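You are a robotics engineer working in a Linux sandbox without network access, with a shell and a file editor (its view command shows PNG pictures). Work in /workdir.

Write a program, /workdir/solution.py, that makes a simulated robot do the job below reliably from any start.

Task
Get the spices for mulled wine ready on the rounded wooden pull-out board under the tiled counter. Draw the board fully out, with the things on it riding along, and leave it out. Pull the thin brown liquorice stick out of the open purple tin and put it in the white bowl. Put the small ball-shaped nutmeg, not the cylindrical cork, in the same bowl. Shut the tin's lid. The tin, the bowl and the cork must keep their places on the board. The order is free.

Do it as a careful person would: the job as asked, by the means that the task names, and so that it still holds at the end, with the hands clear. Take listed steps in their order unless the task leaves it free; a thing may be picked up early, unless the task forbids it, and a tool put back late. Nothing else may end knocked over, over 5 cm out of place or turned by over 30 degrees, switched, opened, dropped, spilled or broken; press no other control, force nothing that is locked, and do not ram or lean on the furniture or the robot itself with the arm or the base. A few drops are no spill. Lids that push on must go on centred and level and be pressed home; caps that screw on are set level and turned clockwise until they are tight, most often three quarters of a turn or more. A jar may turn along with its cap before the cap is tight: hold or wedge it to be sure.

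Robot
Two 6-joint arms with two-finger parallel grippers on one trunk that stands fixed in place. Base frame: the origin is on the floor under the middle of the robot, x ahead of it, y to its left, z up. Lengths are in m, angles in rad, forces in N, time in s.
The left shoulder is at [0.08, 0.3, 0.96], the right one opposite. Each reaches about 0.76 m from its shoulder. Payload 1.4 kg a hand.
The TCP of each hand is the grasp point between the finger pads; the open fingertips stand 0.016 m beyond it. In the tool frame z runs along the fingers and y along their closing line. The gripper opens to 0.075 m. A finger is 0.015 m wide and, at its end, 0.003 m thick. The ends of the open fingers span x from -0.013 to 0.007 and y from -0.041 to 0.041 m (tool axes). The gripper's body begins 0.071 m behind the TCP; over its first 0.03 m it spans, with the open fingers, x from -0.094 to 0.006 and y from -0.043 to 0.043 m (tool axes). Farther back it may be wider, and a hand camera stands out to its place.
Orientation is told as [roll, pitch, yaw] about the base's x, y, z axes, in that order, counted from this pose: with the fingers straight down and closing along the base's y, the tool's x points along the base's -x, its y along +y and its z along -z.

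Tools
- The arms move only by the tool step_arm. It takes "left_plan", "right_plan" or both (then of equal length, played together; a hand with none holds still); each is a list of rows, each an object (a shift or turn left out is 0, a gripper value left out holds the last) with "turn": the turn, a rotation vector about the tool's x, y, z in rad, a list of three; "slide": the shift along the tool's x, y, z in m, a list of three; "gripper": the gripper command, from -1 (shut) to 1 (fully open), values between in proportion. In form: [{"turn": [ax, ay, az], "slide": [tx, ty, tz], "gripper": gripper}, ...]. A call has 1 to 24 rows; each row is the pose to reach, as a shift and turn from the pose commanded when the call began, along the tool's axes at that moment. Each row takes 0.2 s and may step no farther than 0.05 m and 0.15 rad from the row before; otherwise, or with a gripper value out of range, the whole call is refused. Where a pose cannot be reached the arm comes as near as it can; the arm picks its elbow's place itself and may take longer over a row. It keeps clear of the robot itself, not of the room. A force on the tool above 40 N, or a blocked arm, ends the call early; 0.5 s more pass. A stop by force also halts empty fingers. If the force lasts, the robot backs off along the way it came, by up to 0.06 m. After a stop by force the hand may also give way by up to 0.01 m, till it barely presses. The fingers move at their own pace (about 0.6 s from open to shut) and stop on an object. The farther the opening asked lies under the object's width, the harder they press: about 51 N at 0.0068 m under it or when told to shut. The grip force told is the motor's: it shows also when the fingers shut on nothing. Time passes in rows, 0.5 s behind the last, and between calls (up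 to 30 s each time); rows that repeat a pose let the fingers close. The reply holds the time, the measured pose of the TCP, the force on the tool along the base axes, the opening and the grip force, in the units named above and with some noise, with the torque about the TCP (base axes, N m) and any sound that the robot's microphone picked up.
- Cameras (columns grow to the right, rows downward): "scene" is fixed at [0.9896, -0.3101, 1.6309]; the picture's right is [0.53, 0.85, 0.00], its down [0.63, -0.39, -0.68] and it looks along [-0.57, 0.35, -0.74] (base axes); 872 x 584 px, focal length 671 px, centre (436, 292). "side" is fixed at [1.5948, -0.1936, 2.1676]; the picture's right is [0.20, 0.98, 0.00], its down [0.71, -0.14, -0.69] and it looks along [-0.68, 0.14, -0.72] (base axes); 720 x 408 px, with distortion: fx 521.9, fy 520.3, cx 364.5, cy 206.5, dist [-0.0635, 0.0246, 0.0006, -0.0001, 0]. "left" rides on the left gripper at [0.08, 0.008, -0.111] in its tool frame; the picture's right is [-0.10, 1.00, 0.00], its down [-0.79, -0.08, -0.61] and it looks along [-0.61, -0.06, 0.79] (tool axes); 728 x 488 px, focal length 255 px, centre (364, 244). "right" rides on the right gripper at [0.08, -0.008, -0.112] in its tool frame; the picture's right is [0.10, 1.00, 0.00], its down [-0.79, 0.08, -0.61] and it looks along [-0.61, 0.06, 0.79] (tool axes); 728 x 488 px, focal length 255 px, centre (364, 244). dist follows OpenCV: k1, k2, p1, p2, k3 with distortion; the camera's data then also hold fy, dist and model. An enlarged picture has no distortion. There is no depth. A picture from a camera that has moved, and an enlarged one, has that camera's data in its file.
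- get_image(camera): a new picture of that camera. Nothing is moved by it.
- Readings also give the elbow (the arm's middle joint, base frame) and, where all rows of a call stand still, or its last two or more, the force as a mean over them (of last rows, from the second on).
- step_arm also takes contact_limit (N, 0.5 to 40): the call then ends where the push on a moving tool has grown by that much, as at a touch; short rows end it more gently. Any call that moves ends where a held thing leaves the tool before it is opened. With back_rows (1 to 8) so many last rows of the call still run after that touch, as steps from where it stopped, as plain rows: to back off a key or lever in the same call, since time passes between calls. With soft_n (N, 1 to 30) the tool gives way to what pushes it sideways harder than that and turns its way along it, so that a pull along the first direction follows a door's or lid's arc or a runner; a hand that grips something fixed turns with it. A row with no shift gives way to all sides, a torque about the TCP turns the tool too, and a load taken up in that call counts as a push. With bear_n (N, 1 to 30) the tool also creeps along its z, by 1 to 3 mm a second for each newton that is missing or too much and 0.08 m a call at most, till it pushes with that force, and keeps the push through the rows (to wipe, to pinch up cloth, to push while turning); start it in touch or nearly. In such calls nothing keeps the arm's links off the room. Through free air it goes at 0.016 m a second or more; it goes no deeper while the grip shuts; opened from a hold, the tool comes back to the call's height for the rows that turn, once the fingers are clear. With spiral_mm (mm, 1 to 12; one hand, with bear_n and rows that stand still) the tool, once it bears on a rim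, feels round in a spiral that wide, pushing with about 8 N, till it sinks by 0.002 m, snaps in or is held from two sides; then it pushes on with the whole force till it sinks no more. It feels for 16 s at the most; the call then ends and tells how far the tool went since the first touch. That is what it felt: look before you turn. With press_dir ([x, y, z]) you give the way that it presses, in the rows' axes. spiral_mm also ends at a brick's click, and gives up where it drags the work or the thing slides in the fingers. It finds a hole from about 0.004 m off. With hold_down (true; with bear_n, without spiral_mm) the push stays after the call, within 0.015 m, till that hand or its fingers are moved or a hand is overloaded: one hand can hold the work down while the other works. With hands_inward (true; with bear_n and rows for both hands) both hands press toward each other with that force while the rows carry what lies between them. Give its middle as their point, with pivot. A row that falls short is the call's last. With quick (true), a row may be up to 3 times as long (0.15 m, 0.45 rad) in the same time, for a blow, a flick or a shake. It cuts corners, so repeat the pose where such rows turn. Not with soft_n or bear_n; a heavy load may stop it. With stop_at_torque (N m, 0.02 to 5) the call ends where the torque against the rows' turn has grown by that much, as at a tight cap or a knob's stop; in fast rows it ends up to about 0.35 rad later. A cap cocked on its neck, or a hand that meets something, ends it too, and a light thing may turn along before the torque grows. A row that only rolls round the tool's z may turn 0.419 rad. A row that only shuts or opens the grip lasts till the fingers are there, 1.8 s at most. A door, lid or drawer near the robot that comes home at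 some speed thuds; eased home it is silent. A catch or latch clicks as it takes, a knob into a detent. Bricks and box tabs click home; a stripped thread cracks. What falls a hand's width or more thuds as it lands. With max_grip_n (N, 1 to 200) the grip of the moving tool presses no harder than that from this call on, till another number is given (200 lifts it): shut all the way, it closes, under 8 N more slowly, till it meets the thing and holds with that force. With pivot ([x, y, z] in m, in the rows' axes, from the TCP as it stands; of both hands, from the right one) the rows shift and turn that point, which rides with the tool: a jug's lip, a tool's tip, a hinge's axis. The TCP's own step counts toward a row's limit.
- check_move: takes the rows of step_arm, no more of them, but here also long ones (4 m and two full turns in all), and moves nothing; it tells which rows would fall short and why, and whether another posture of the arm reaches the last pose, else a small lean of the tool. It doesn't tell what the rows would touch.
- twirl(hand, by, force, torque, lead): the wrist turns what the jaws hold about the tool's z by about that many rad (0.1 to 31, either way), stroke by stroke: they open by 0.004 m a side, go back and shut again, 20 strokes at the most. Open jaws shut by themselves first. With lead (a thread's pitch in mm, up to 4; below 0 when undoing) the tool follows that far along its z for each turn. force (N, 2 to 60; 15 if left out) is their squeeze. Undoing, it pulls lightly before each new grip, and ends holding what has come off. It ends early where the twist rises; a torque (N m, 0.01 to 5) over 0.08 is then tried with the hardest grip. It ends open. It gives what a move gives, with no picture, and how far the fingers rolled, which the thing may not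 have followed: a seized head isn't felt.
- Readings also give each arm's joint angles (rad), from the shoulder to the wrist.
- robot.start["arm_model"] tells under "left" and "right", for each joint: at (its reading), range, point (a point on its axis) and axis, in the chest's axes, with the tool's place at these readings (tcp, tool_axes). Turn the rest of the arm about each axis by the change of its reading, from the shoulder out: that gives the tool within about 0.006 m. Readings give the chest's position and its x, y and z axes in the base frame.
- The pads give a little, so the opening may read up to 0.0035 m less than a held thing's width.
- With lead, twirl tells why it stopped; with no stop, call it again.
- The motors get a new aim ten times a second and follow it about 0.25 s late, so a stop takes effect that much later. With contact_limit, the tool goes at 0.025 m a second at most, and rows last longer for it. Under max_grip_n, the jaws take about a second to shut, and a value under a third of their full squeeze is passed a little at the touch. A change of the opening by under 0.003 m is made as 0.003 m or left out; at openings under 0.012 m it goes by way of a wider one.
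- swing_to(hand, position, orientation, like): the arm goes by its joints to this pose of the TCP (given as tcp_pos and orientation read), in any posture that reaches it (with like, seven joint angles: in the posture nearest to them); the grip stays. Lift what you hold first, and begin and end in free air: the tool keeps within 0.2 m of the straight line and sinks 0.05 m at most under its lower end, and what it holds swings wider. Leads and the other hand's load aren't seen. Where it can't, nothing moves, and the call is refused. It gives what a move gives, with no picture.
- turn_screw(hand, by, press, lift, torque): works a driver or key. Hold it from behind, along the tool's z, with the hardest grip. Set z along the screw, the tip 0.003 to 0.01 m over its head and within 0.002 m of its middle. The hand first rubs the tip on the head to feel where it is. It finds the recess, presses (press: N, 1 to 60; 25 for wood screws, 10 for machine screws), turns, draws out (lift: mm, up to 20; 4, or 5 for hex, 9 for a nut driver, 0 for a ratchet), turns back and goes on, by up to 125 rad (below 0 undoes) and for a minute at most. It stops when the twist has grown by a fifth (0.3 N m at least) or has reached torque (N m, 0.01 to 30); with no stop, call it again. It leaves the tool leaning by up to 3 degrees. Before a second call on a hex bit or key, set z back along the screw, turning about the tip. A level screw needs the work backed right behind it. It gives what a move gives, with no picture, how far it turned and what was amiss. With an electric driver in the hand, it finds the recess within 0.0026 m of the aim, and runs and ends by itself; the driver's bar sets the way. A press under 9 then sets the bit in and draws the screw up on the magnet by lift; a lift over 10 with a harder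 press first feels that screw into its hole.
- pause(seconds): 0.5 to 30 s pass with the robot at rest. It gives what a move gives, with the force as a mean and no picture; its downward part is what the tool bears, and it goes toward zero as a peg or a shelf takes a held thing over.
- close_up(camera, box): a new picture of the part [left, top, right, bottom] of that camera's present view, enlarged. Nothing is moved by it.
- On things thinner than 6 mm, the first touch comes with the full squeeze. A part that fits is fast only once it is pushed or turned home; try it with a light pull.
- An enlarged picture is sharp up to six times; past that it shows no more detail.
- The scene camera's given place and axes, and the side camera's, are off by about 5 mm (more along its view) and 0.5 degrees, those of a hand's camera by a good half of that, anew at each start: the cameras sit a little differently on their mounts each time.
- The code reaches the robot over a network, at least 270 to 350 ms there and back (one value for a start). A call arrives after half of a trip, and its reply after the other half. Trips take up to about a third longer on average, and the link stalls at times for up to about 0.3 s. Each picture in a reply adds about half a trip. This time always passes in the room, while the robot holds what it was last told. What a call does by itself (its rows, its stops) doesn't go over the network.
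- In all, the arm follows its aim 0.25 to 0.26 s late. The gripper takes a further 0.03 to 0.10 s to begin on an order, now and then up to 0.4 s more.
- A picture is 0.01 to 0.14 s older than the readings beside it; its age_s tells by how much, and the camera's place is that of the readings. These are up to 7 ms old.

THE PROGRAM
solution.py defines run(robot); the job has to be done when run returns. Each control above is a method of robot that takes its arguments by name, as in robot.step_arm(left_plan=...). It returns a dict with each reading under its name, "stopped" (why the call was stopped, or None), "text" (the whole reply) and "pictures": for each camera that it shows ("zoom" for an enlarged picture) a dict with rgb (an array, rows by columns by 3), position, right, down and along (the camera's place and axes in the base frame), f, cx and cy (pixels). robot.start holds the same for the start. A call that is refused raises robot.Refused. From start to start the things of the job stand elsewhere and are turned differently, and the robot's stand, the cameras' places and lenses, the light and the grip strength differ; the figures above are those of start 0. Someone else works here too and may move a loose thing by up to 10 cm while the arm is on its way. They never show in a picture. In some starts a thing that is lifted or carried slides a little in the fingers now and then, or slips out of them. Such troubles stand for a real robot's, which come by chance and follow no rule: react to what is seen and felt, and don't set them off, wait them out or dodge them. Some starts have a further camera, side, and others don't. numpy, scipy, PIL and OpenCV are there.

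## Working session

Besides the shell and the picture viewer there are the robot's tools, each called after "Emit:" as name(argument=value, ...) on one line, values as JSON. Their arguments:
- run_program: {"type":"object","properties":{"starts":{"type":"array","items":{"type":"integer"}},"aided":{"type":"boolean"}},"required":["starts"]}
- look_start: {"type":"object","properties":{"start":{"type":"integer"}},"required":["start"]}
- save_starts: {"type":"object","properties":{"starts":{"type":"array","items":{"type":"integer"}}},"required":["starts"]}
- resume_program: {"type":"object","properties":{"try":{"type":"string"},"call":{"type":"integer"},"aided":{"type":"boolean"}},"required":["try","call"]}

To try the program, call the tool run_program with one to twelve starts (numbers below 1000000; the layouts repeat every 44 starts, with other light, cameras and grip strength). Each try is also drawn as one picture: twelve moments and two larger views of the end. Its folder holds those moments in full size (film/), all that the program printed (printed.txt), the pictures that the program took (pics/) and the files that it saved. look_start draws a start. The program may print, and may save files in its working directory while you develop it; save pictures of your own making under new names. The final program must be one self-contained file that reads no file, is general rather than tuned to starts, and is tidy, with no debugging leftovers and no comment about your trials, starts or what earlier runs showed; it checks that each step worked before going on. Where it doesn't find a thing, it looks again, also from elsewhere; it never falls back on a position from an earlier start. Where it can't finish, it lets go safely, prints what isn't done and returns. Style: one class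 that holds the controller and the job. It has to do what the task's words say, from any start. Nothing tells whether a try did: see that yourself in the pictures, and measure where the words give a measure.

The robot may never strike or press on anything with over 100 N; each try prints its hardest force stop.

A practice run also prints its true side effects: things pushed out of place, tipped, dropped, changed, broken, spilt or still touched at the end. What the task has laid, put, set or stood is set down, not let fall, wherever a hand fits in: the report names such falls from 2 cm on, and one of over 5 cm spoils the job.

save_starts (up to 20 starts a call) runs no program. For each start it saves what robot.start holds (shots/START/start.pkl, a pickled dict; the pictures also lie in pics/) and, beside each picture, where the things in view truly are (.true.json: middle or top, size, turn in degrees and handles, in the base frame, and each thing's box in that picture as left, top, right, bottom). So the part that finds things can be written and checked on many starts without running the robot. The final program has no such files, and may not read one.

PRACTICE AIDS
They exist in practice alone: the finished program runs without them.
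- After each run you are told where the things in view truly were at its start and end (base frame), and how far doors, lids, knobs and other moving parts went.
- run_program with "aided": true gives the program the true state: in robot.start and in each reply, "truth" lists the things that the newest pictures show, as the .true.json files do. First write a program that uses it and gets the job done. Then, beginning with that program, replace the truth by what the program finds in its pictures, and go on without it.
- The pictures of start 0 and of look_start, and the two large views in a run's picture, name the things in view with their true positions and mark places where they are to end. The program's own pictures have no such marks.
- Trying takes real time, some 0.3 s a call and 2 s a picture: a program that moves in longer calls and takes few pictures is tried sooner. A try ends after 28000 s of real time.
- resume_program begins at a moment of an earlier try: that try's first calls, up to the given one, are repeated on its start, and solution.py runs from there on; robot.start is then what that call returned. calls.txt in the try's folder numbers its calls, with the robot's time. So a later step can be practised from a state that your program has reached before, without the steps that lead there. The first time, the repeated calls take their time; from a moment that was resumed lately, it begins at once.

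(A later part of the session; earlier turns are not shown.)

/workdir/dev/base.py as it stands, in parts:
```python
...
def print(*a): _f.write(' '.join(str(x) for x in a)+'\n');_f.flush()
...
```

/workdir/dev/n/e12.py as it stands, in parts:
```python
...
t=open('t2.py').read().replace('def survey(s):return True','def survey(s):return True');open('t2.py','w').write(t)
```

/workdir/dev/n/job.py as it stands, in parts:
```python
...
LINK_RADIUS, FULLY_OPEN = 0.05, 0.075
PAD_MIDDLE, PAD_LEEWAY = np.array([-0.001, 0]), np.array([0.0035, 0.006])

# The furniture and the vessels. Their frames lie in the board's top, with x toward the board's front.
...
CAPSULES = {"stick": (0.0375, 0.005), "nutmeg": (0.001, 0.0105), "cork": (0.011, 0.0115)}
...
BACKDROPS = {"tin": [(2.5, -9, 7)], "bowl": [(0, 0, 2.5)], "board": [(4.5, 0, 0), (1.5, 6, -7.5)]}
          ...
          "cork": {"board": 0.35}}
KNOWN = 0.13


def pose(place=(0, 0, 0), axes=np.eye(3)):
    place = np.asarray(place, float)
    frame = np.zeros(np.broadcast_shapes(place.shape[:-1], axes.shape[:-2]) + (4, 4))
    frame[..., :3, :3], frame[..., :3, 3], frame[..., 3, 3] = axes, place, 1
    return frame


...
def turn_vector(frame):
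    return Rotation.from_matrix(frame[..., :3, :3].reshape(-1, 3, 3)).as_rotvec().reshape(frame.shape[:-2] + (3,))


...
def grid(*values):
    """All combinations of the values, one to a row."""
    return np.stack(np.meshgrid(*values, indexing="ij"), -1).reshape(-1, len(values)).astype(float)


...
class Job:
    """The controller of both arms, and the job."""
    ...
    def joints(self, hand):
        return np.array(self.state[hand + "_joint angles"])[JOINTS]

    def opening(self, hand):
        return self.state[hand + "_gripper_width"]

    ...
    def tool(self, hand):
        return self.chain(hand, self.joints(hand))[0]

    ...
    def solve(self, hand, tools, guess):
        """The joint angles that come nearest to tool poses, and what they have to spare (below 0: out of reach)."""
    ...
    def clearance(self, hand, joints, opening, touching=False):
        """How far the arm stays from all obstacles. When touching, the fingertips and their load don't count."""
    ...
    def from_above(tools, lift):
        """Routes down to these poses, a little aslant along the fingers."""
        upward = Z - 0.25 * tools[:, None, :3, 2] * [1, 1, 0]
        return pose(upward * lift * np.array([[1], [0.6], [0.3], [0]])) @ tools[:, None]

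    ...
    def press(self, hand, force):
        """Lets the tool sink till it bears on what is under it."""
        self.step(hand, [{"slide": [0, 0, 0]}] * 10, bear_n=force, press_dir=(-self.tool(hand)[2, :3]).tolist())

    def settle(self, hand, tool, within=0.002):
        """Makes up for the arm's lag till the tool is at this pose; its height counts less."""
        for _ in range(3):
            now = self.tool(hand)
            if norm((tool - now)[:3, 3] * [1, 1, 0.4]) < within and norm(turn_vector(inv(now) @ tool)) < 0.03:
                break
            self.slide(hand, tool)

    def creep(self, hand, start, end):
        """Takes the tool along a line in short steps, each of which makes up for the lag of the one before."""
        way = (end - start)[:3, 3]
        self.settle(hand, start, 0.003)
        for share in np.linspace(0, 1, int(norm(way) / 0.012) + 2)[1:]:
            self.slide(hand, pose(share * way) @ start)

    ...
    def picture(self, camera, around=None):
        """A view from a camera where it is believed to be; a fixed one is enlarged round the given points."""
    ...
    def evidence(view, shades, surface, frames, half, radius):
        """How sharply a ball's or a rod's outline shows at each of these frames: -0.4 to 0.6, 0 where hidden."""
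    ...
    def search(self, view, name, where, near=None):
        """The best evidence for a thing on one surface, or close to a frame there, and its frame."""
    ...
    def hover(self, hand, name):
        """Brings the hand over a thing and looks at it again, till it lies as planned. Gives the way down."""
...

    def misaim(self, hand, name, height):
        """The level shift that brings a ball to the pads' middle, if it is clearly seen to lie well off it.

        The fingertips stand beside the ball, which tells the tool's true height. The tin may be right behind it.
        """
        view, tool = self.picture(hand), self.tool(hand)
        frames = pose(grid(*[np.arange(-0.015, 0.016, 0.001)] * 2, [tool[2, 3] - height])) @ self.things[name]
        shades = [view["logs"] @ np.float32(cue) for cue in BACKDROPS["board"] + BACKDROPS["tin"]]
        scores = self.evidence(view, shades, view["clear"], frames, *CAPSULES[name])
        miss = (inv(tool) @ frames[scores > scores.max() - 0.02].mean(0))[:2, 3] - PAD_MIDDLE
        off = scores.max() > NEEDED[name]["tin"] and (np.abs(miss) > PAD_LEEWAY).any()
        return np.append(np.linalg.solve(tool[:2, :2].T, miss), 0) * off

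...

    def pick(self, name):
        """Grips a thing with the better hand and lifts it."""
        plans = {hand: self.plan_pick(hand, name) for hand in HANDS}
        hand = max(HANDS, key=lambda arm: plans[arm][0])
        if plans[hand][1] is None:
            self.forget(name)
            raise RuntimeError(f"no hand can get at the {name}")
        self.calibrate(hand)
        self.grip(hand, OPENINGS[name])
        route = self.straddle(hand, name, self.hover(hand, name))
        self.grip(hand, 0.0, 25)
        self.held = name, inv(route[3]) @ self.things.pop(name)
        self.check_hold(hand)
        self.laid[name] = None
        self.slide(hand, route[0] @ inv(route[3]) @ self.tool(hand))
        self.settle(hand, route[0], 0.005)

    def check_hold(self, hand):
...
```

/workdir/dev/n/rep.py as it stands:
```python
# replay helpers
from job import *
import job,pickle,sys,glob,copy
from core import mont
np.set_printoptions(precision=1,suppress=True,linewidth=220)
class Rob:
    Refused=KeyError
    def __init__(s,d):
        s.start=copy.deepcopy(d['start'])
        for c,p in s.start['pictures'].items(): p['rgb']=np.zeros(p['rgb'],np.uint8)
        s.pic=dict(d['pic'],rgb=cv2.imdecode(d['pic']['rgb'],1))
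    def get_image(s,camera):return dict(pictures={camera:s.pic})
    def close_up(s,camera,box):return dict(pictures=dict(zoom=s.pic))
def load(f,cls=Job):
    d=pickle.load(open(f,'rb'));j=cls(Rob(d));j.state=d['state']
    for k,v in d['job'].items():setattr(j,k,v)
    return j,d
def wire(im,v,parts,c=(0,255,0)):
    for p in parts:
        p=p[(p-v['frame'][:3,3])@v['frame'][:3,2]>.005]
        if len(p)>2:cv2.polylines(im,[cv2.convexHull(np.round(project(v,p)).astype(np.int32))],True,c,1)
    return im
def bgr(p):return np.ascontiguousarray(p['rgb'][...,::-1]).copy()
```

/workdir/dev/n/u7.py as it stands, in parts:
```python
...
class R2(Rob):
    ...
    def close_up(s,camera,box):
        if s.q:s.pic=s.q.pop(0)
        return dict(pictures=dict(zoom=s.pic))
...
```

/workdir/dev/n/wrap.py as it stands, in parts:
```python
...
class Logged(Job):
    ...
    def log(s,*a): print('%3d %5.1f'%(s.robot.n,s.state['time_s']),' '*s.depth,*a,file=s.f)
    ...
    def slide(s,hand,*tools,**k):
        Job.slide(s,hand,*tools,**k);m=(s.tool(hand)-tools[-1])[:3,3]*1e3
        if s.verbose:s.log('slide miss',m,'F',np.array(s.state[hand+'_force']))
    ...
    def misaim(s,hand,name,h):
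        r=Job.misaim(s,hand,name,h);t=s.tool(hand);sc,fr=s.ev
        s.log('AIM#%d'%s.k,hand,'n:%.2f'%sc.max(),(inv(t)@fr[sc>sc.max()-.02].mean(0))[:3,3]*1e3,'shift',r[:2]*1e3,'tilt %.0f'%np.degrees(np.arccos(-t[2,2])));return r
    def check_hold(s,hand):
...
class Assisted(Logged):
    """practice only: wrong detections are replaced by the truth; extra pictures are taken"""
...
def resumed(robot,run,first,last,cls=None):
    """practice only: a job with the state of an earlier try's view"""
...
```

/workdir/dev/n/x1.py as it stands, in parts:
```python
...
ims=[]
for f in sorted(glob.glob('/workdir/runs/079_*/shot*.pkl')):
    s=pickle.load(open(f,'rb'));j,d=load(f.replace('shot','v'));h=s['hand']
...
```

View /workdir/dev/a.png

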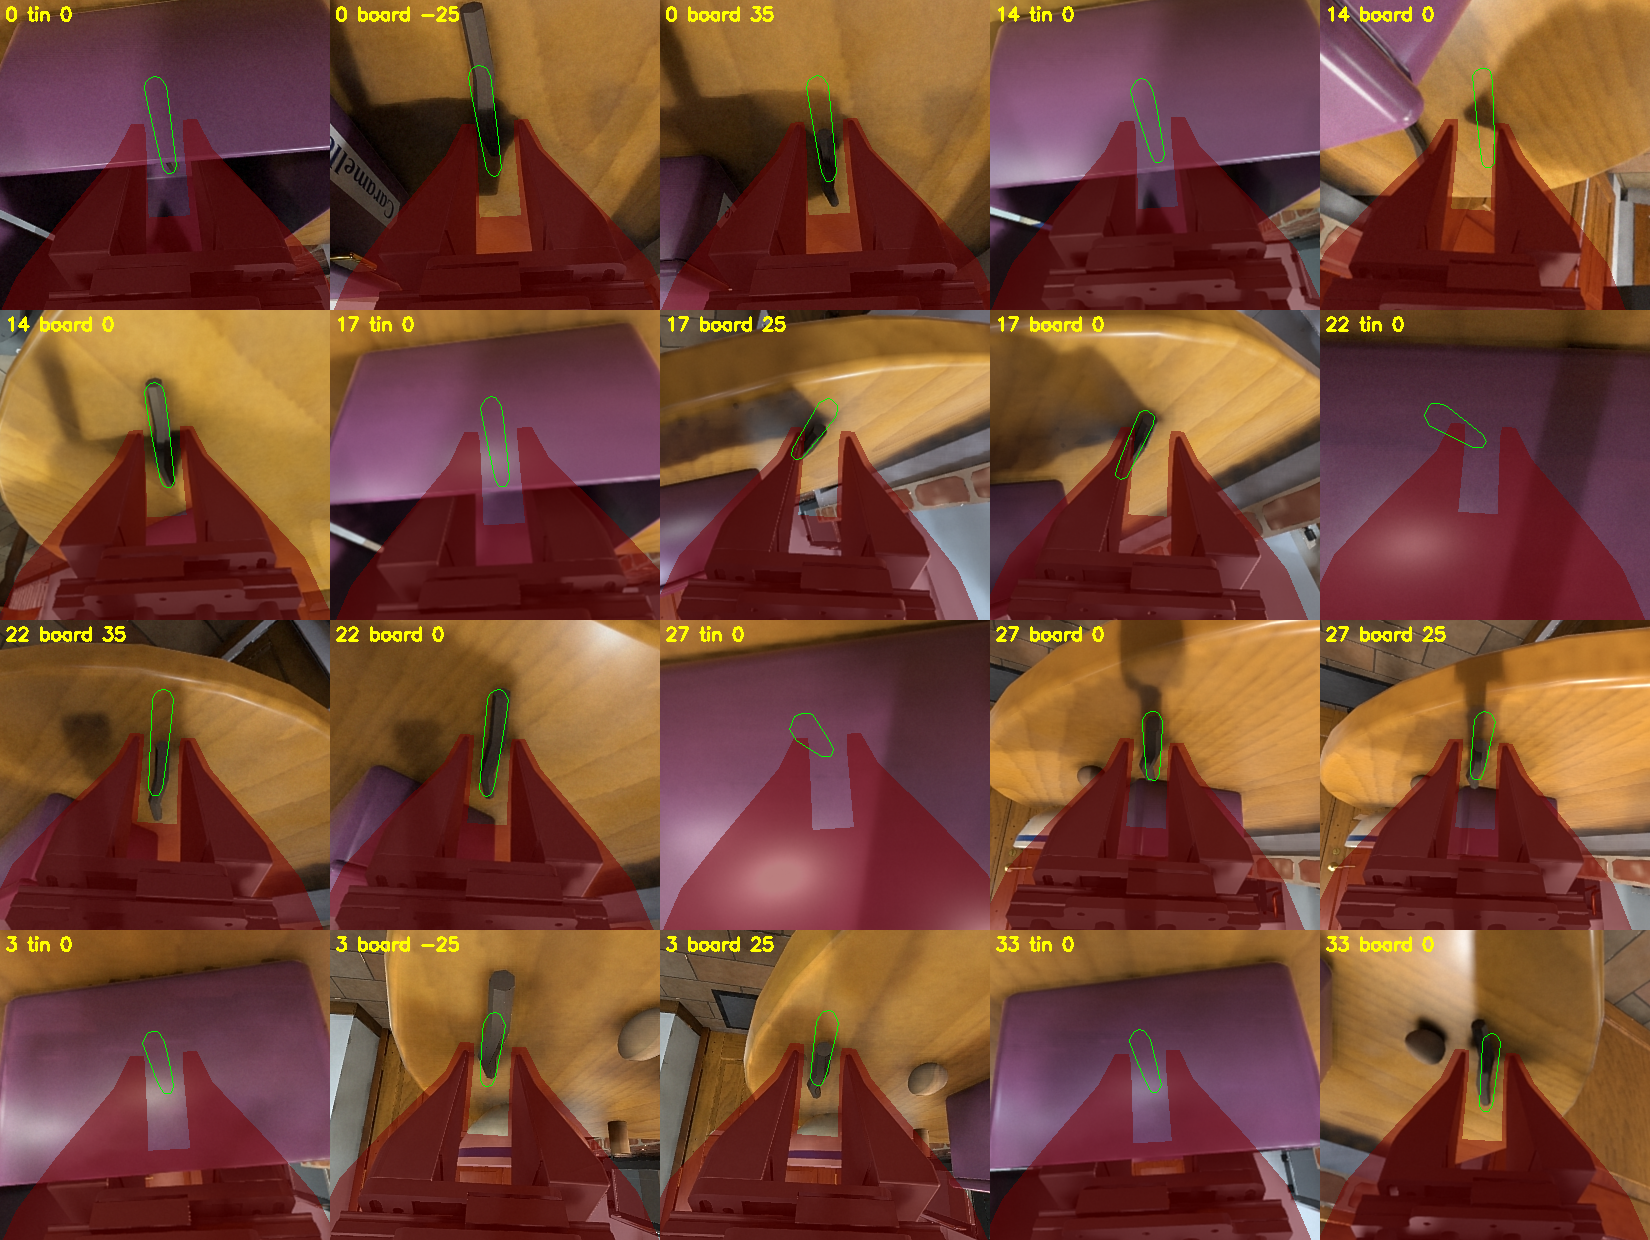

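```bash
cd /workdir/dev/n; sed -n 14,48p ../../runs/079_start27/log.txt | cut -c1-260; sed -n 64,82p ../../runs/079_start27/calls.txt | cut -c1-200; grep -h "^ *[0-9]* *[0-9.]* *press 2" ../../runs/0[5-7]*/log.txt | python3 -c "
import sys,re,numpy as np
a=np.array([[float(x) for x in re.search(r'd \[(.*?)\]',l)[1].split()] for l in sys.stdin]);d=np.hypot(a[:,0],a[:,1]);print(len(d),np.percentile(d,[50,75,90,95,99,100]))"
```

```text
 45  64.6   pull (np.float64(0.15467467264138063), True) room 0.145 F [13.5 13.2 -4. ]
 47  67.3   grip right 0.075 -> 0.0749 F [ 0.4  1.1 -0.6]
 49  69.4   ride#11 [-104.9 -106.2    0. ] [-105.7 -113.     0. ] 0.2
 49  69.4  > locate stick
 53  79.2   look#12 scene 120/120 True dtin [-0.1 -0.2] off [0.1 1.4]
 53  79.2     rec stick tin tin:0.53 boa:0.19 err [-2.  3.  0.] dyaw -0 
 53  79.2  > pick stick
 53  79.2   plan right stick tin -32 tilt 46
 53  79.2   bowlplan right 12
 53  79.2   plan left stick tin -6 tilt 48
 53  79.2   bowlplan left -inf
 53  79.2   plan left stick tin -6 tilt 48
 53  79.2   bowlplan left -inf
 57  89.2   look#13 left 93/110 OK d [ -1.6  14.6 -16.3] [2.  2.8 2.2] err [-0.8  0.8  0.8  1.9  0.9  1.1] [-0.1  2.4 -0.6]
 60  92.6   look#14 left 117/139 OK d [-1.  -0.6 -0.5] [-0.2  0.1  0. ] err [-0.8  0.9  0.8  1.8  0.8  1.2] [-1.2  2.5 -0.5]
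 61  94.6   grip left 0.026 -> 0.0262 F [ 3.3 -4.7  2.4]
 61  94.6   plan left stick tin -8 tilt 48
 61  94.6   bowlplan left -inf
 61  94.6   plan left stick tin -8 tilt 48
 61  94.6   bowlplan left -inf
 63 102.0   travel left gap 24 (ends 61 24) miss [5.5 0.2 3.1]
 66 104.3   look#15 left 154/198 OK d [ 5.1 -0.9 -0.7] [0.4 0.7 0.3] err [-1.   0.7  0.7  2.9  0.8  1.3] [ 5.3 -2.  -1.4]
 66 104.3     rec stick tin nears:0.27 err [ 9. -8.  0.] dyaw 2 
 75 120.4   press 2 d [12.4 -7.6 -5.3] tips 800.7 F [ 2.9 -2.   2.7]
 76 120.4   SHOT down 16 tin 0.0
 77 123.0   grip left 0.000 -> 0.0093 F [-8.8  6.3  3.2]
 78 123.0   SHOT held 17 tin 0.0
 78 123.0   grasp miss [-7.8  2.1 12.6] [-0.3 -4.1  0.4]
 79 126.0   !! left stopped in row 7 (left hand): the force on the tool passed its limit at 40 N (the readings are from after the stop); the commanded pose is now the measured one [] F [11.  -8.6 -0.6]
 83 132.2  > put_down left
 83 132.2   relay 19
 87 145.3   travel left gap 22 (ends 22 29) miss [-1.2  1.9  5.5]
 88 145.3   look#18 scene 164/164 True dtin [-14.8  13.4] off [0.3 1.8]
 89 145.3   look#19 left 84/106 OK d [ 1.1 -1.5  1. ] [ 0.2 -0.1 -0.1] err [-1.1  1.   0.   3.3  0.8  1. ] [ 4.2 -3.2 -1.2]
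 92 151.3   grip left 0.023 -> 0.0230 F [-0.3 -1.1  2.2]
64 103.0 s step_arm
65 104.3 s step_arm
66 104.6 s get_image
67 106.8 s step_arm
68 108.1 s step_arm
69 109.8 s step_arm
70 111.6 s step_arm
71 112.6 s step_arm
72 114.1 s step_arm
73 115.3 s step_arm
74 117.4 s step_arm
75 120.4 s step_arm
76 120.8 s get_image
77 123.0 s step_arm
78 123.3 s get_image
79 126.0 s step_arm
80 128.1 s step_arm
81 129.6 s step_arm
82 130.8 s step_arm
739 [ 1.00498756  1.79161251  3.28902592  4.81767478  8.82534901 14.54372717]
```

```bash
cd /workdir/dev/n; cat > x2.py <<'EOF'
from rep import *
for f in sorted(glob.glob('/workdir/runs/079_*/shot*.pkl')):
    s=pickle.load(open(f,'rb'))
    if s['where']!='board':continue
    j,d=load(f.replace('shot','v'));h=s['hand']
    v=j.picture(h);t=j.tool(h)
    shades=[v['logs']@np.float32(c) for c in BACKDROPS['board']]
    sh=grid(np.arange(-.06,.061,.004),np.arange(-.012,.0121,.002),[0])
    fr=pose((t-s['aim'])[2,3]*Z)@s['bel']@pose(sh)
    sc=j.evidence(v,shades,v['clear'],fr,*CAPSULES['stick'])
    b=sh[sc>sc.max()-.01].mean(0)
    print(f.split('/')[-2][9:],s['k'],s['tag'],'true %3.0f'%(-s['offs']*1e3),'found %3.0f %3.0f'%tuple(b[:2]*1e3),'best %.2f'%sc.max(),'near %.2f'%sc[np.abs(sh[:,0])<.005].max(),'tilt %.0f'%np.degrees(np.arccos(-t[2,2])),end=' | ' if s['tag']=='down' else '\n')
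EOF
OMP_NUM_THREADS=1 python3 x2.py
```

```text
0 25 down true  25 found  24  -2 best 0.56 near 0.50 tilt 16 | 0 26 held true  25 found  24  -3 best 0.41 near 0.28 tilt 16
0 29 down true -35 found -38   0 best 0.60 near 0.35 tilt 14 | 0 30 held true -35 found -20   1 best 0.02 near -0.04 tilt 14
0 33 down true  -0 found  -6   0 best 0.60 near 0.60 tilt 14 | 0 34 held true  -0 found   1   0 best 0.20 near 0.20 tilt 14
0 37 down true -25 found -30   0 best 0.58 near 0.41 tilt 14 | 0 38 held true -25 found -22   1 best 0.07 near 0.03 tilt 14
14 26 down true  -0 found -10  -2 best 0.08 near 0.08 tilt 27 | 14 27 held true  -0 found  49  -3 best 0.00 near -0.07 tilt 27
14 31 down true  -0 found  -2  -2 best 0.57 near 0.57 tilt 14 | 14 32 held true  -0 found   2   1 best 0.22 near 0.22 tilt 14
14 35 down true  -0 found  -2   0 best 0.58 near 0.58 tilt 14 | 14 36 held true  -0 found   4  -1 best 0.24 near 0.24 tilt 14
14 39 down true  35 found  34   0 best 0.59 near 0.33 tilt 14 | 14 40 held true  35 found  36   1 best 0.45 near 0.24 tilt 14
14 43 down true -25 found -26  -2 best 0.58 near 0.39 tilt 14 | 14 44 held true -25 found -20  -1 best 0.06 near -0.00 tilt 14
17 25 down true -25 found -22  -7 best 0.28 near 0.26 tilt 45 | 17 26 held true -25 found  58   5 best 0.11 near -0.01 tilt 46
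17 29 down true  -0 found  -1  -6 best 0.26 near 0.26 tilt 37 | 17 30 held true  -0 found  -8 -11 best 0.08 near 0.07 tilt 38
17 33 down true  -0 found  10  -6 best 0.34 near 0.31 tilt 43 | 17 34 held true  -0 found  -8 -10 best 0.08 near 0.08 tilt 44
17 37 down true  -0 found -46   3 best 0.42 near 0.30 tilt 39 | 17 38 held true  -0 found -41   5 best 0.17 near 0.11 tilt 39
22 25 down true -35 found -34  -2 best 0.59 near 0.36 tilt 14 | 22 26 held true -35 found -10  -4 best 0.03 near 0.03 tilt 14
22 29 down true  -0 found  -4  -0 best 0.60 near 0.60 tilt 14 | 22 30 held true  -0 found   2   0 best 0.23 near 0.23 tilt 14
22 33 down true -25 found -24   0 best 0.59 near 0.43 tilt 14 | 22 34 held true -25 found  -2   0 best 0.03 near -0.00 tilt 14
22 37 down true  -0 found  -4   0 best 0.59 near 0.59 tilt 14 | 22 38 held true  -0 found  12   0 best 0.17 near 0.15 tilt 14
27 26 down true  -0 found   9   1 best 0.57 near 0.57 tilt 34 | 27 27 held true  -0 found  60   2 best 0.36 near 0.19 tilt 34
27 30 down true -25 found  -4   2 best 0.59 near 0.58 tilt 34 | 27 31 held true -25 found  50   6 best 0.38 near 0.20 tilt 34
27 34 down true  -0 found   0   0 best 0.58 near 0.58 tilt 34 | 27 35 held true  -0 found  56  10 best 0.41 near 0.19 tilt 34
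27 38 down true  -0 found  -2   0 best 0.56 near 0.56 tilt 34 | 27 39 held true  -0 found  54  12 best 0.39 near 0.21 tilt 34
3 25 down true  25 found  22   0 best 0.60 near 0.55 tilt 34 | 3 26 held true  25 found  28  -2 best 0.38 near 0.21 tilt 34
3 29 down true -25 found -32   0 best 0.60 near 0.45 tilt 34 | 3 30 held true -25 found -10   0 best 0.06 near 0.00 tilt 34
3 33 down true -25 found -32   0 best 0.60 near 0.44 tilt 34 | 3 34 held true -25 found -20   1 best 0.04 near -0.01 tilt 34
3 37 down true  -0 found  -8   0 best 0.60 near 0.60 tilt 34 | 3 38 held true  -0 found   1  -2 best 0.19 near 0.19 tilt 34
33 28 down true  -0 found  -7  -3 best 0.58 near 0.57 tilt 23 | 33 29 held true  -0 found -56  -2 best 0.37 near 0.14 tilt 23
33 32 down true  -0 found  -6  -2 best 0.60 near 0.59 tilt 23 | 33 33 held true  -0 found -58  -4 best 0.33 near 0.14 tilt 23
33 36 down true  -0 found   0  -2 best 0.60 near 0.60 tilt 23 | 33 37 held true  -0 found -48  -4 best 0.32 near 0.21 tilt 24
33 40 down true  -0 found  -2   0 best 0.60 near 0.60 tilt 21 | 33 41 held true  -0 found  -5  -1 best 0.10 near 0.10 tilt 21
9 26 down true -25 found -26   0 best 0.59 near 0.47 tilt 34 | 9 27 held true -25 found  -8  -1 best 0.09 near 0.08 tilt 35
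9 30 down true  25 found  24   0 best 0.57 near 0.42 tilt 34 | 9 31 held true  25 found  27   0 best 0.37 near 0.23 tilt 35
9 34 down true  -0 found   4   0 best 0.57 near 0.57 tilt 34 | 9 35 held true  -0 found   6  -1 best 0.22 near 0.22 tilt 34
9 38 down true  -0 found   4  -2 best 0.55 near 0.55 tilt 35 | 9 39 held true  -0 found   8  -2 best 0.25 near 0.24 tilt 35
```

```bash
cd /workdir/runs; ls 075_start361 079_start27 | head -30; ls -d *_start27 *_start71 *_start115 *_start159 *_start203 *_start335; cat > /workdir/dev/n/x3.py <<'EOF'
import glob,pickle,numpy as np
o={}
for r in sorted(glob.glob('/workdir/runs/0[4-7]*')):
    v=sorted(glob.glob(r+'/v*.pkl'))
    if len(v)<15:continue
    a,b=(pickle.load(open(f,'rb'))['T'] for f in (v[2],v[-1]))
    try:
        m=lambda n:np.array(b[n]['centre'])-a[n]['centre']
        d=(m('sweet tin')-m('pull-out board'))[:2]
    except KeyError:continue
    o.setdefault(int(r.split('start')[-1])%44,[]).append('%.0f(%s)'%(1e3*np.linalg.norm(d),r.split('/')[-1][:3]) if np.linalg.norm(d)>.0045 else '.')
for k in sorted(o):print(k,*o[k])
EOF
python3 /workdir/dev/n/x3.py
```

```text
075_start361:
calls.txt
film
film.png
pics
printed.txt
solution.py

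079_start27:
calls.txt
film
film.png
log.txt
path013.pkl
path015.pkl
path020.pkl
path052.pkl
path056.pkl
path058.pkl
path063.pkl
path087.pkl
path096.pkl
path099.pkl
path103.pkl
path113.pkl
path118.pkl
path124.pkl
path144.pkl
path164.pkl
path183.pkl
025_start27
029_start71
033_start115
034_start115
056_start203
057_start203
058_start203
061_start203
073_start335
079_start27
0 . .
1 .
2 . .
3 . . . .
4 .
5 . .
6 .
7 . .
8 .
9 . . .
10 .
11 . . .
12 . .
13 .
14 . .
15 . 7(069) . . . .
16 6(045) .
17 . . .
18 . . . . . 6(060) 6(061)
19 .
20 . 20(050) . . .
21 .
22 . .
23 .
24 . . . . 5(070) . 6(071)
25 8(052) .
26 . . .
27 . . . 21(079)
28 . . .
29 . .
30 . . .
31 .
32 . 5(059)
33 . . . . . .
34 5(059) .
35 . 6(059) . . . .
36 . 6(060)
37 . . .
38 . .
39 . . . . .
40 . .
41 . 5(059) . . 5(070)
42 . . . . . . .
43 . . . . . . . . .ls: cannot access '*_start159': No such file or directory
```

```bash
cd /workdir; cat > solution.py <<'EOF'
import sys; sys.path.insert(0, '/workdir/dev/n')
from wrap import *
def run(robot):
    j=resumed(robot,'079_start27',11,17)
    h='left';s=pickle.load(open('/workdir/runs/079_start27/shot017.pkl','rb'));aim=s['aim']
    R=j.frames['tin'][:3,:3].T
    def peek(tag):
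        j.robot.close_up(camera='scene',box=[0,0,872,584]);t=j.robot.T['sweet tin']
        builtins.print(tag,'tin',np.array(t['centre'])*1e3,t['yaw'],'tool-aim',(j.tool(h)-aim)[:3,3]*1e3,np.degrees(turn_vector(inv(aim)@j.tool(h))),'F',np.array(j.state[h+'_force']),'gap %.1f'%(1e3*j.clearance(h,j.joints(h),j.opening(h),True)),'q',np.degrees(j.joints(h)),j.state['stopped'])
    peek('start')
    route=j.from_above(aim[None],.08)[0]
    builtins.print('way',(route[0]-route[3])[:3,3]*1e3,'gaps',j.clearance(h,j.solve(h,route,j.joints(h))[0],.026,True)*1e3,np.degrees(j.solve(h,route,j.joints(h))[0]))
    st=j.step
    def step(*a,**k):st(*a,**k);peek('step %d'%len(a[1]))
    j.step=step
    j.slide(h,route[0]@inv(route[3])@j.tool(h));j.settle(h,route[0],.005)
EOF
```

```text
(no output)
```

Emit:
resume_program(try="079_start27", call=78, aided=true)

```text
start 27: the program ran to its end; ended at 132 s after 7 calls; force stops 1, the hardest at 40 N; side effects: liquorice is still touched; picture: runs/080_start27/film.png
truly, at the start (base frame, m): pull-out board middle [0.869, 0.144, 0.786], slid to 0.05 (shut 0.0, open 0.2); liquorice root middle [0.712, 0.016, 0.809], turned -45.0 degrees; soup bowl middle [0.751, -0.143, 0.83], turned -45.0 degrees; nutmeg middle [0.583, 0.019, 0.809], turned 109.0 degrees; sweet tin lid middle [0.661, -0.035, 0.918], turned to 110.0 degrees (shut 0.0, open 110.0); sweet tin middle [0.716, 0.02, 0.832], turned 135.0 degrees
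truly, at the end (base frame, m): pull-out board middle [0.763, 0.038, 0.786], slid to 0.2 (shut 0.0, open 0.2); liquorice root middle [0.584, -0.075, 0.897], turned -46.0 degrees; soup bowl middle [0.645, -0.249, 0.83], turned -45.0 degrees; nutmeg middle [0.477, -0.087, 0.809], turned 109.0 degrees; sweet tin lid middle [0.54, -0.129, 0.918], turned to 110.0 degrees (shut 0.0, open 110.0); sweet tin middle [0.595, -0.074, 0.832], turned 135.0 degrees; cork middle [0.8, -0.249, 0.821], turned -45.0 degrees
truly, parts that move: pull-out board slides from 0 (shut) to 200 (open) mm: 50 at the start, 50 to 200 on the way, 200 at the end; sweet tin lid turns from 0 (shut) to 110 (open) degrees: 110 at the start, 110 to 110 on the way, 110 at the end
start tin [609. -86. 832.] 135.0 tool-aim [11.2 -8.4 -3.3] [-0.2 -3.9  0.3] F [-9.3  6.7  3.6] gap -2.7 q [35.2 79.1 25.  20.2 80.7 -8.6] None
way [-10.5  10.6  80. ] gaps [26.5 19.6 12.   5. ] [[34.9 68.7 24.7 34.9 80.8 -9. ]
 [35.  70.8 27.7 29.8 80.8 -8.9]
 [35.1 73.7 27.4 27.2 80.9 -8.9]
 [35.2 77.6 24.9 25.7 81.  -8.8]]
step 7 tin [595. -74. 832.] 135.0 tool-aim [-19.8  14.8   4.9] [ 1.   6.2 -1.2] F [ 7.7 -5.8 -0.9] gap 5.5 q [35.  75.6 24.5 34.5 80.6 -8.7] stopped in row 7 (left hand): the force on the tool passed its limit at 40 N (the readings are from after the stop); the commanded pose is now the measured one
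step 7 tin [595. -74. 832.] 135.0 tool-aim [ 0.4  2.9 82.5] [-0.5 -4.3  0.3] F [-8.1  5.7 -2.6] gap 28.9 q [34.9 67.  30.1 26.9 80.6 -8.7] None
step 3 tin [595. -74. 832.] 135.0 tool-aim [-9.6  9.7 87.7] [-0.  -1.2 -0. ] F [-8.5  5.4 -1.6] gap 28.9 q [34.9 66.8 27.3 33.  80.6 -8.8] None
```

```bash
cd /workdir; sed -i 's|^    j.slide(h,route\[0\]@inv.*|    t=j.tool(h);j.creep(h,t,route[2]@inv(route[3])@t);j.slide(h,route[0]@inv(route[3])@t);j.settle(h,route[0],.005)|' solution.py; tail -2 solution.py
```

```text
    j.step=step
    t=j.tool(h);j.creep(h,t,route[2]@inv(route[3])@t);j.slide(h,route[0]@inv(route[3])@t);j.settle(h,route[0],.005)
```

Emit:
resume_program(try="079_start27", call=78, aided=true)

```text
start 27: the program ran to its end; ended at 136 s after 13 calls; force stops 0; side effects: liquorice is still touched; picture: runs/081_start27/film.png
truly, at the start (base frame, m): pull-out board middle [0.869, 0.144, 0.786], slid to 0.05 (shut 0.0, open 0.2); liquorice root middle [0.712, 0.016, 0.809], turned -45.0 degrees; soup bowl middle [0.751, -0.143, 0.83], turned -45.0 degrees; nutmeg middle [0.583, 0.019, 0.809], turned 109.0 degrees; sweet tin lid middle [0.661, -0.035, 0.918], turned to 110.0 degrees (shut 0.0, open 110.0); sweet tin middle [0.716, 0.02, 0.832], turned 135.0 degrees
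truly, at the end (base frame, m): pull-out board middle [0.763, 0.038, 0.786], slid to 0.2 (shut 0.0, open 0.2); liquorice root middle [0.581, -0.073, 0.89], turned -46.0 degrees; soup bowl middle [0.645, -0.249, 0.83], turned -45.0 degrees; sweet tin lid middle [0.555, -0.141, 0.918], turned to 110.0 degrees (shut 0.0, open 110.0); sweet tin middle [0.609, -0.086, 0.832], turned 135.0 degrees; cork middle [0.8, -0.249, 0.821], turned -45.0 degrees
truly, parts that move: pull-out board slides from 0 (shut) to 200 (open) mm: 50 at the start, 50 to 200 on the way, 200 at the end; sweet tin lid turns from 0 (shut) to 110 (open) degrees: 110 at the start, 110 to 110 on the way, 110 at the end
start tin [609. -86. 832.] 135.0 tool-aim [11.2 -8.4 -3.3] [-0.2 -3.9  0.3] F [-9.3  6.7  3.6] gap -2.7 q [35.2 79.1 25.  20.2 80.7 -8.6] None
way [-10.5  10.6  80. ] gaps [26.5 19.6 12.   5. ] [[34.9 68.7 24.7 34.9 80.8 -9. ]
 [35.  70.8 27.7 29.8 80.8 -8.9]
 [35.1 73.7 27.4 27.2 80.9 -8.9]
 [35.2 77.6 24.9 25.7 81.  -8.8]]
step 1 tin [609. -86. 832.] 135.0 tool-aim [11.1 -8.4 -1.4] [-0.2 -3.8  0.3] F [ 9.3 -6.6  0.8] gap -1.0 q [35.2 79.2 24.4 20.8 80.7 -8.6] None
step 2 tin [609. -86. 832.] 135.0 tool-aim [ 3.7 -2.9 -3.4] [-0.1 -1.7  0.1] F [10.6 -6.8 -1.2] gap 2.5 q [35.2 76.9 28.2 21.4 80.8 -8.7] None
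step 3 tin [609. -86. 832.] 135.0 tool-aim [ 0.7 -1.2 13.2] [ 0.1 -1.3  0.1] F [-12.5   8.6   1. ] gap 7.3 q [35.2 74.9 28.2 23.9 80.7 -8.7] None
step 6 tin [609. -86. 832.] 135.0 tool-aim [-1.3  4.1 59.1] [-0.1 -1.9  0.1] F [11.7 -8.3 -0.7] gap 23.8 q [34.9 70.4 27.1 28.8 80.6 -8.8] None
step 3 tin [609. -86. 832.] 135.0 tool-aim [ -7.3   8.1 101.3] [-0.2 -2.4  0.2] F [-8.8  5.1 -0.3] gap 32.7 q [34.9 67.2 24.1 34.5 80.6 -8.8] None
step 2 tin [609. -86. 832.] 135.0 tool-aim [-11.4  10.9  79.1] [ 0.1  0.1 -0.2] F [-0.8  1.1  0.9] gap 26.6 q [34.9 68.2 25.7 34.5 80.6 -8.9] None
```

```bash
cd /workdir/dev/n; cp job_v17.py /workdir/solution.py; python3 - <<'EOF'
s=open('job.py').read()
def rep(a,b):
    global s
    assert s.count(a)==1,a
    s=s.replace(a,b)
rep('''PAD_MIDDLE, PAD_LEEWAY = np.array([-0.001, 0]), np.array([0.0035, 0.006])
''','''PAD_MIDDLE, PAD_LEEWAY = np.array([-0.001, 0]), {"stick": (0.015, 0.015), "nutmeg": (0.0035, 0.006)}
''')
rep('''KNOWN = 0.13
''','''KNOWN, BEYOND_DOUBT = 0.13, 0.52
''')
a=s.index('    def misaim(');b=s.index('    def pick(')
s=s[:a]+'''    def misaim(self, hand, name, aim):
        """The level shift that brings a thing to its place on the pads, if it is clearly seen to lie well off it.

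        The fingertips stand beside the thing, which tells the tool's true height. The tin may be right behind it.
        """
        view, tool, frame = self.picture(hand), self.tool(hand), self.things[name]
        stretch, place = (4, (inv(aim) @ frame)[:2, 3]) if name == "stick" else (1, PAD_MIDDLE)
        steps = np.arange(-0.015, 0.016, 0.001)
        frames = frame @ pose(grid(stretch * steps, steps, [tool[2, 3] - aim[2, 3]]))
        shades = [view["logs"] @ np.float32(cue) for cue in BACKDROPS["board"] + BACKDROPS["tin"]]
        scores = self.evidence(view, shades, view["clear"], frames, *CAPSULES[name])
        miss = (inv(tool) @ frames[scores > scores.max() - 0.02].mean(0))[:2, 3] - place
        off = scores.max() > BEYOND_DOUBT and (np.abs(miss) > PAD_LEEWAY[name]).any()
        return np.append(np.linalg.solve(tool[:2, :2].T, miss), 0) * off

    def straddle(self, hand, name, route):
        """Sets the fingertips down on both sides of a thing, till it lies well between them. Gives the way taken.

        A stick that is off its place has been moved some way, so its grip is planned anew.
        """
        for last in (False, False, False, True):
            self.settle(hand, route[0])
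            self.slide(hand, route[2])
            self.settle(hand, route[2], 0.0015)
            self.slide(hand, pose(0.005 * Z) @ route[3], pace=0.006)
            self.press(hand, 2)
            shift = 0 * X if last else self.misaim(hand, name, route[3])
            if not shift.any():
                return route
            self.things[name] = pose(shift) @ self.things[name]
            if name == "stick":
                self.slide(hand, route[0])
            route = self.hover(hand, name) if name == "stick" else pose(shift) @ route

'''+s[b:]
rep('''        self.slide(hand, route[0] @ inv(route[3]) @ self.tool(hand))
        self.settle(hand, route[0], 0.005)
''','''        rise = route @ inv(route[3]) @ self.tool(hand)
        self.creep(hand, rise[3], rise[2])
        self.slide(hand, rise[0])
        self.settle(hand, route[0], 0.005)
''')
open('job.py','w').write(s)
EOF
cat > x4.py <<'EOF'
from rep import *
class J(Job):
    def evidence(s,*a):
        s.ev=Job.evidence(*a);return s.ev
o=[]
for f in sorted(glob.glob('/workdir/runs/079_*/shot*.pkl')):
    s=pickle.load(open(f,'rb'))
    if s['tag']!='down':continue
    j,d=load(f.replace('shot','v'),J);h=s['hand']
    r=j.misaim(h,'stick',s['aim']);keep=job.PAD_LEEWAY,job.BEYOND_DOUBT;job.PAD_LEEWAY={'stick':(0,0)};job.BEYOND_DOUBT=-1
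    q=s['bel'][:3,:3].T@j.misaim(h,'stick',s['aim']);job.PAD_LEEWAY,job.BEYOND_DOUBT=keep
    o.append('%s/%d %s true %3.0f found %3.0f %3.0f s%.2f %s'%(f.split('/')[-2][9:],s['k'],s['where'][:3],-s['offs']*1e3,*q[:2]*1e3,j.ev.max(),'MOVED' if r.any() else '     '))
for k in range(0,len(o),3):print(' | '.join(o[k:k+3]))
EOF
OMP_NUM_THREADS=1 python3 x4.py
```

```text
0/15 tin true  -0 found -42  -6 s0.01       | 0/25 boa true  25 found  28   1 s0.57 MOVED | 0/29 boa true -35 found -42   1 s0.60 MOVED
0/33 boa true  -0 found  -3   0 s0.60       | 0/37 boa true -25 found -27   1 s0.58 MOVED | 14/16 tin true  -0 found -42 -13 s0.00      
14/26 boa true  -0 found -52   1 s0.17       | 14/31 boa true  -0 found  -1  -2 s0.57       | 14/35 boa true  -0 found   1  -1 s0.58      
14/39 boa true  35 found  35   1 s0.59 MOVED | 14/43 boa true -25 found -22  -1 s0.58 MOVED | 17/15 tin true  -0 found -33 -14 s0.00      
17/25 boa true -25 found -14  -1 s0.29       | 17/29 boa true  -0 found   0  -1 s0.26       | 17/33 boa true  -0 found  18   2 s0.34      
17/37 boa true  -0 found -51  -5 s0.44       | 22/15 tin true  -0 found  66   1 s-0.00       | 22/25 boa true -35 found -34  -1 s0.59 MOVED
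22/29 boa true  -0 found  -4  -1 s0.60       | 22/33 boa true -25 found -23   2 s0.59 MOVED | 22/37 boa true  -0 found  -6  -1 s0.60      
27/16 tin true  -0 found -31 -12 s0.00       | 27/26 boa true  -0 found   9   0 s0.59       | 27/30 boa true -25 found -20   1 s0.59 MOVED
27/34 boa true  -0 found  -1   1 s0.60       | 27/38 boa true  -0 found  -5   2 s0.58       | 3/15 tin true  -0 found -33 -13 s0.00      
3/25 boa true  25 found  17   1 s0.60       | 3/29 boa true -25 found -34   1 s0.60 MOVED | 3/33 boa true -25 found -33   0 s0.60 MOVED
3/37 boa true  -0 found -10  -0 s0.60       | 33/17 tin true  -0 found -37 -13 s0.00       | 33/28 boa true  -0 found  -9  -2 s0.58      
33/32 boa true  -0 found  -7  -0 s0.60       | 33/36 boa true  -0 found  -3  -2 s0.60       | 33/40 boa true  -0 found  -1  -0 s0.60      
9/16 tin true  -0 found -60  -2 s0.08       | 9/26 boa true -25 found -23  -0 s0.59 MOVED | 9/30 boa true  25 found  25  -1 s0.58 MOVED
9/34 boa true  -0 found   3   1 s0.57       | 9/38 boa true  -0 found   5   1 s0.55      
```

```bash
cd /workdir/dev/n; cat > lab4.py <<'EOF'
# practice only: the first aim at the stick on the board is set off along it on purpose; the job goes on as it is
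from wrap import *
class Lab4(Assisted):
    inner=False;g=np.random.default_rng(1)
    def hover(s,hand,name):
        r=Assisted.hover(s,hand,name)
        if name=='stick' and s.whereabouts[name]=='board' and not s.inner:
            for d in np.random.default_rng(s.robot.n).permutation([-.035,-.025,.025,.035]):
                m=pose(s.things[name][:3,0]*d)
                q,sl=s.solve(hand,m@r,s.joints(hand))
                if sl.min()>0 and s.clearance(hand,q,.026,True).min()>.008:
                    r=m@r;s.things[name]=m@s.things[name];s.log('PRINT LAB off %.0f'%(d*1e3));break
        return r
    def straddle(s,*a):
        s.inner=True
        try:return Job.straddle(s,*a)
        finally:s.inner=False
def run(robot):
    j=Lab4(robot)
    try:j.run()
    except Exception:j.log(traceback.format_exc());raise
    j.log('end')
EOF
printf "import sys; sys.path.insert(0, '/workdir/dev/n')\nfrom lab4 import run\n" > /workdir/solution.py; python3 -c "import lab4"
```

```text
(no output)
```

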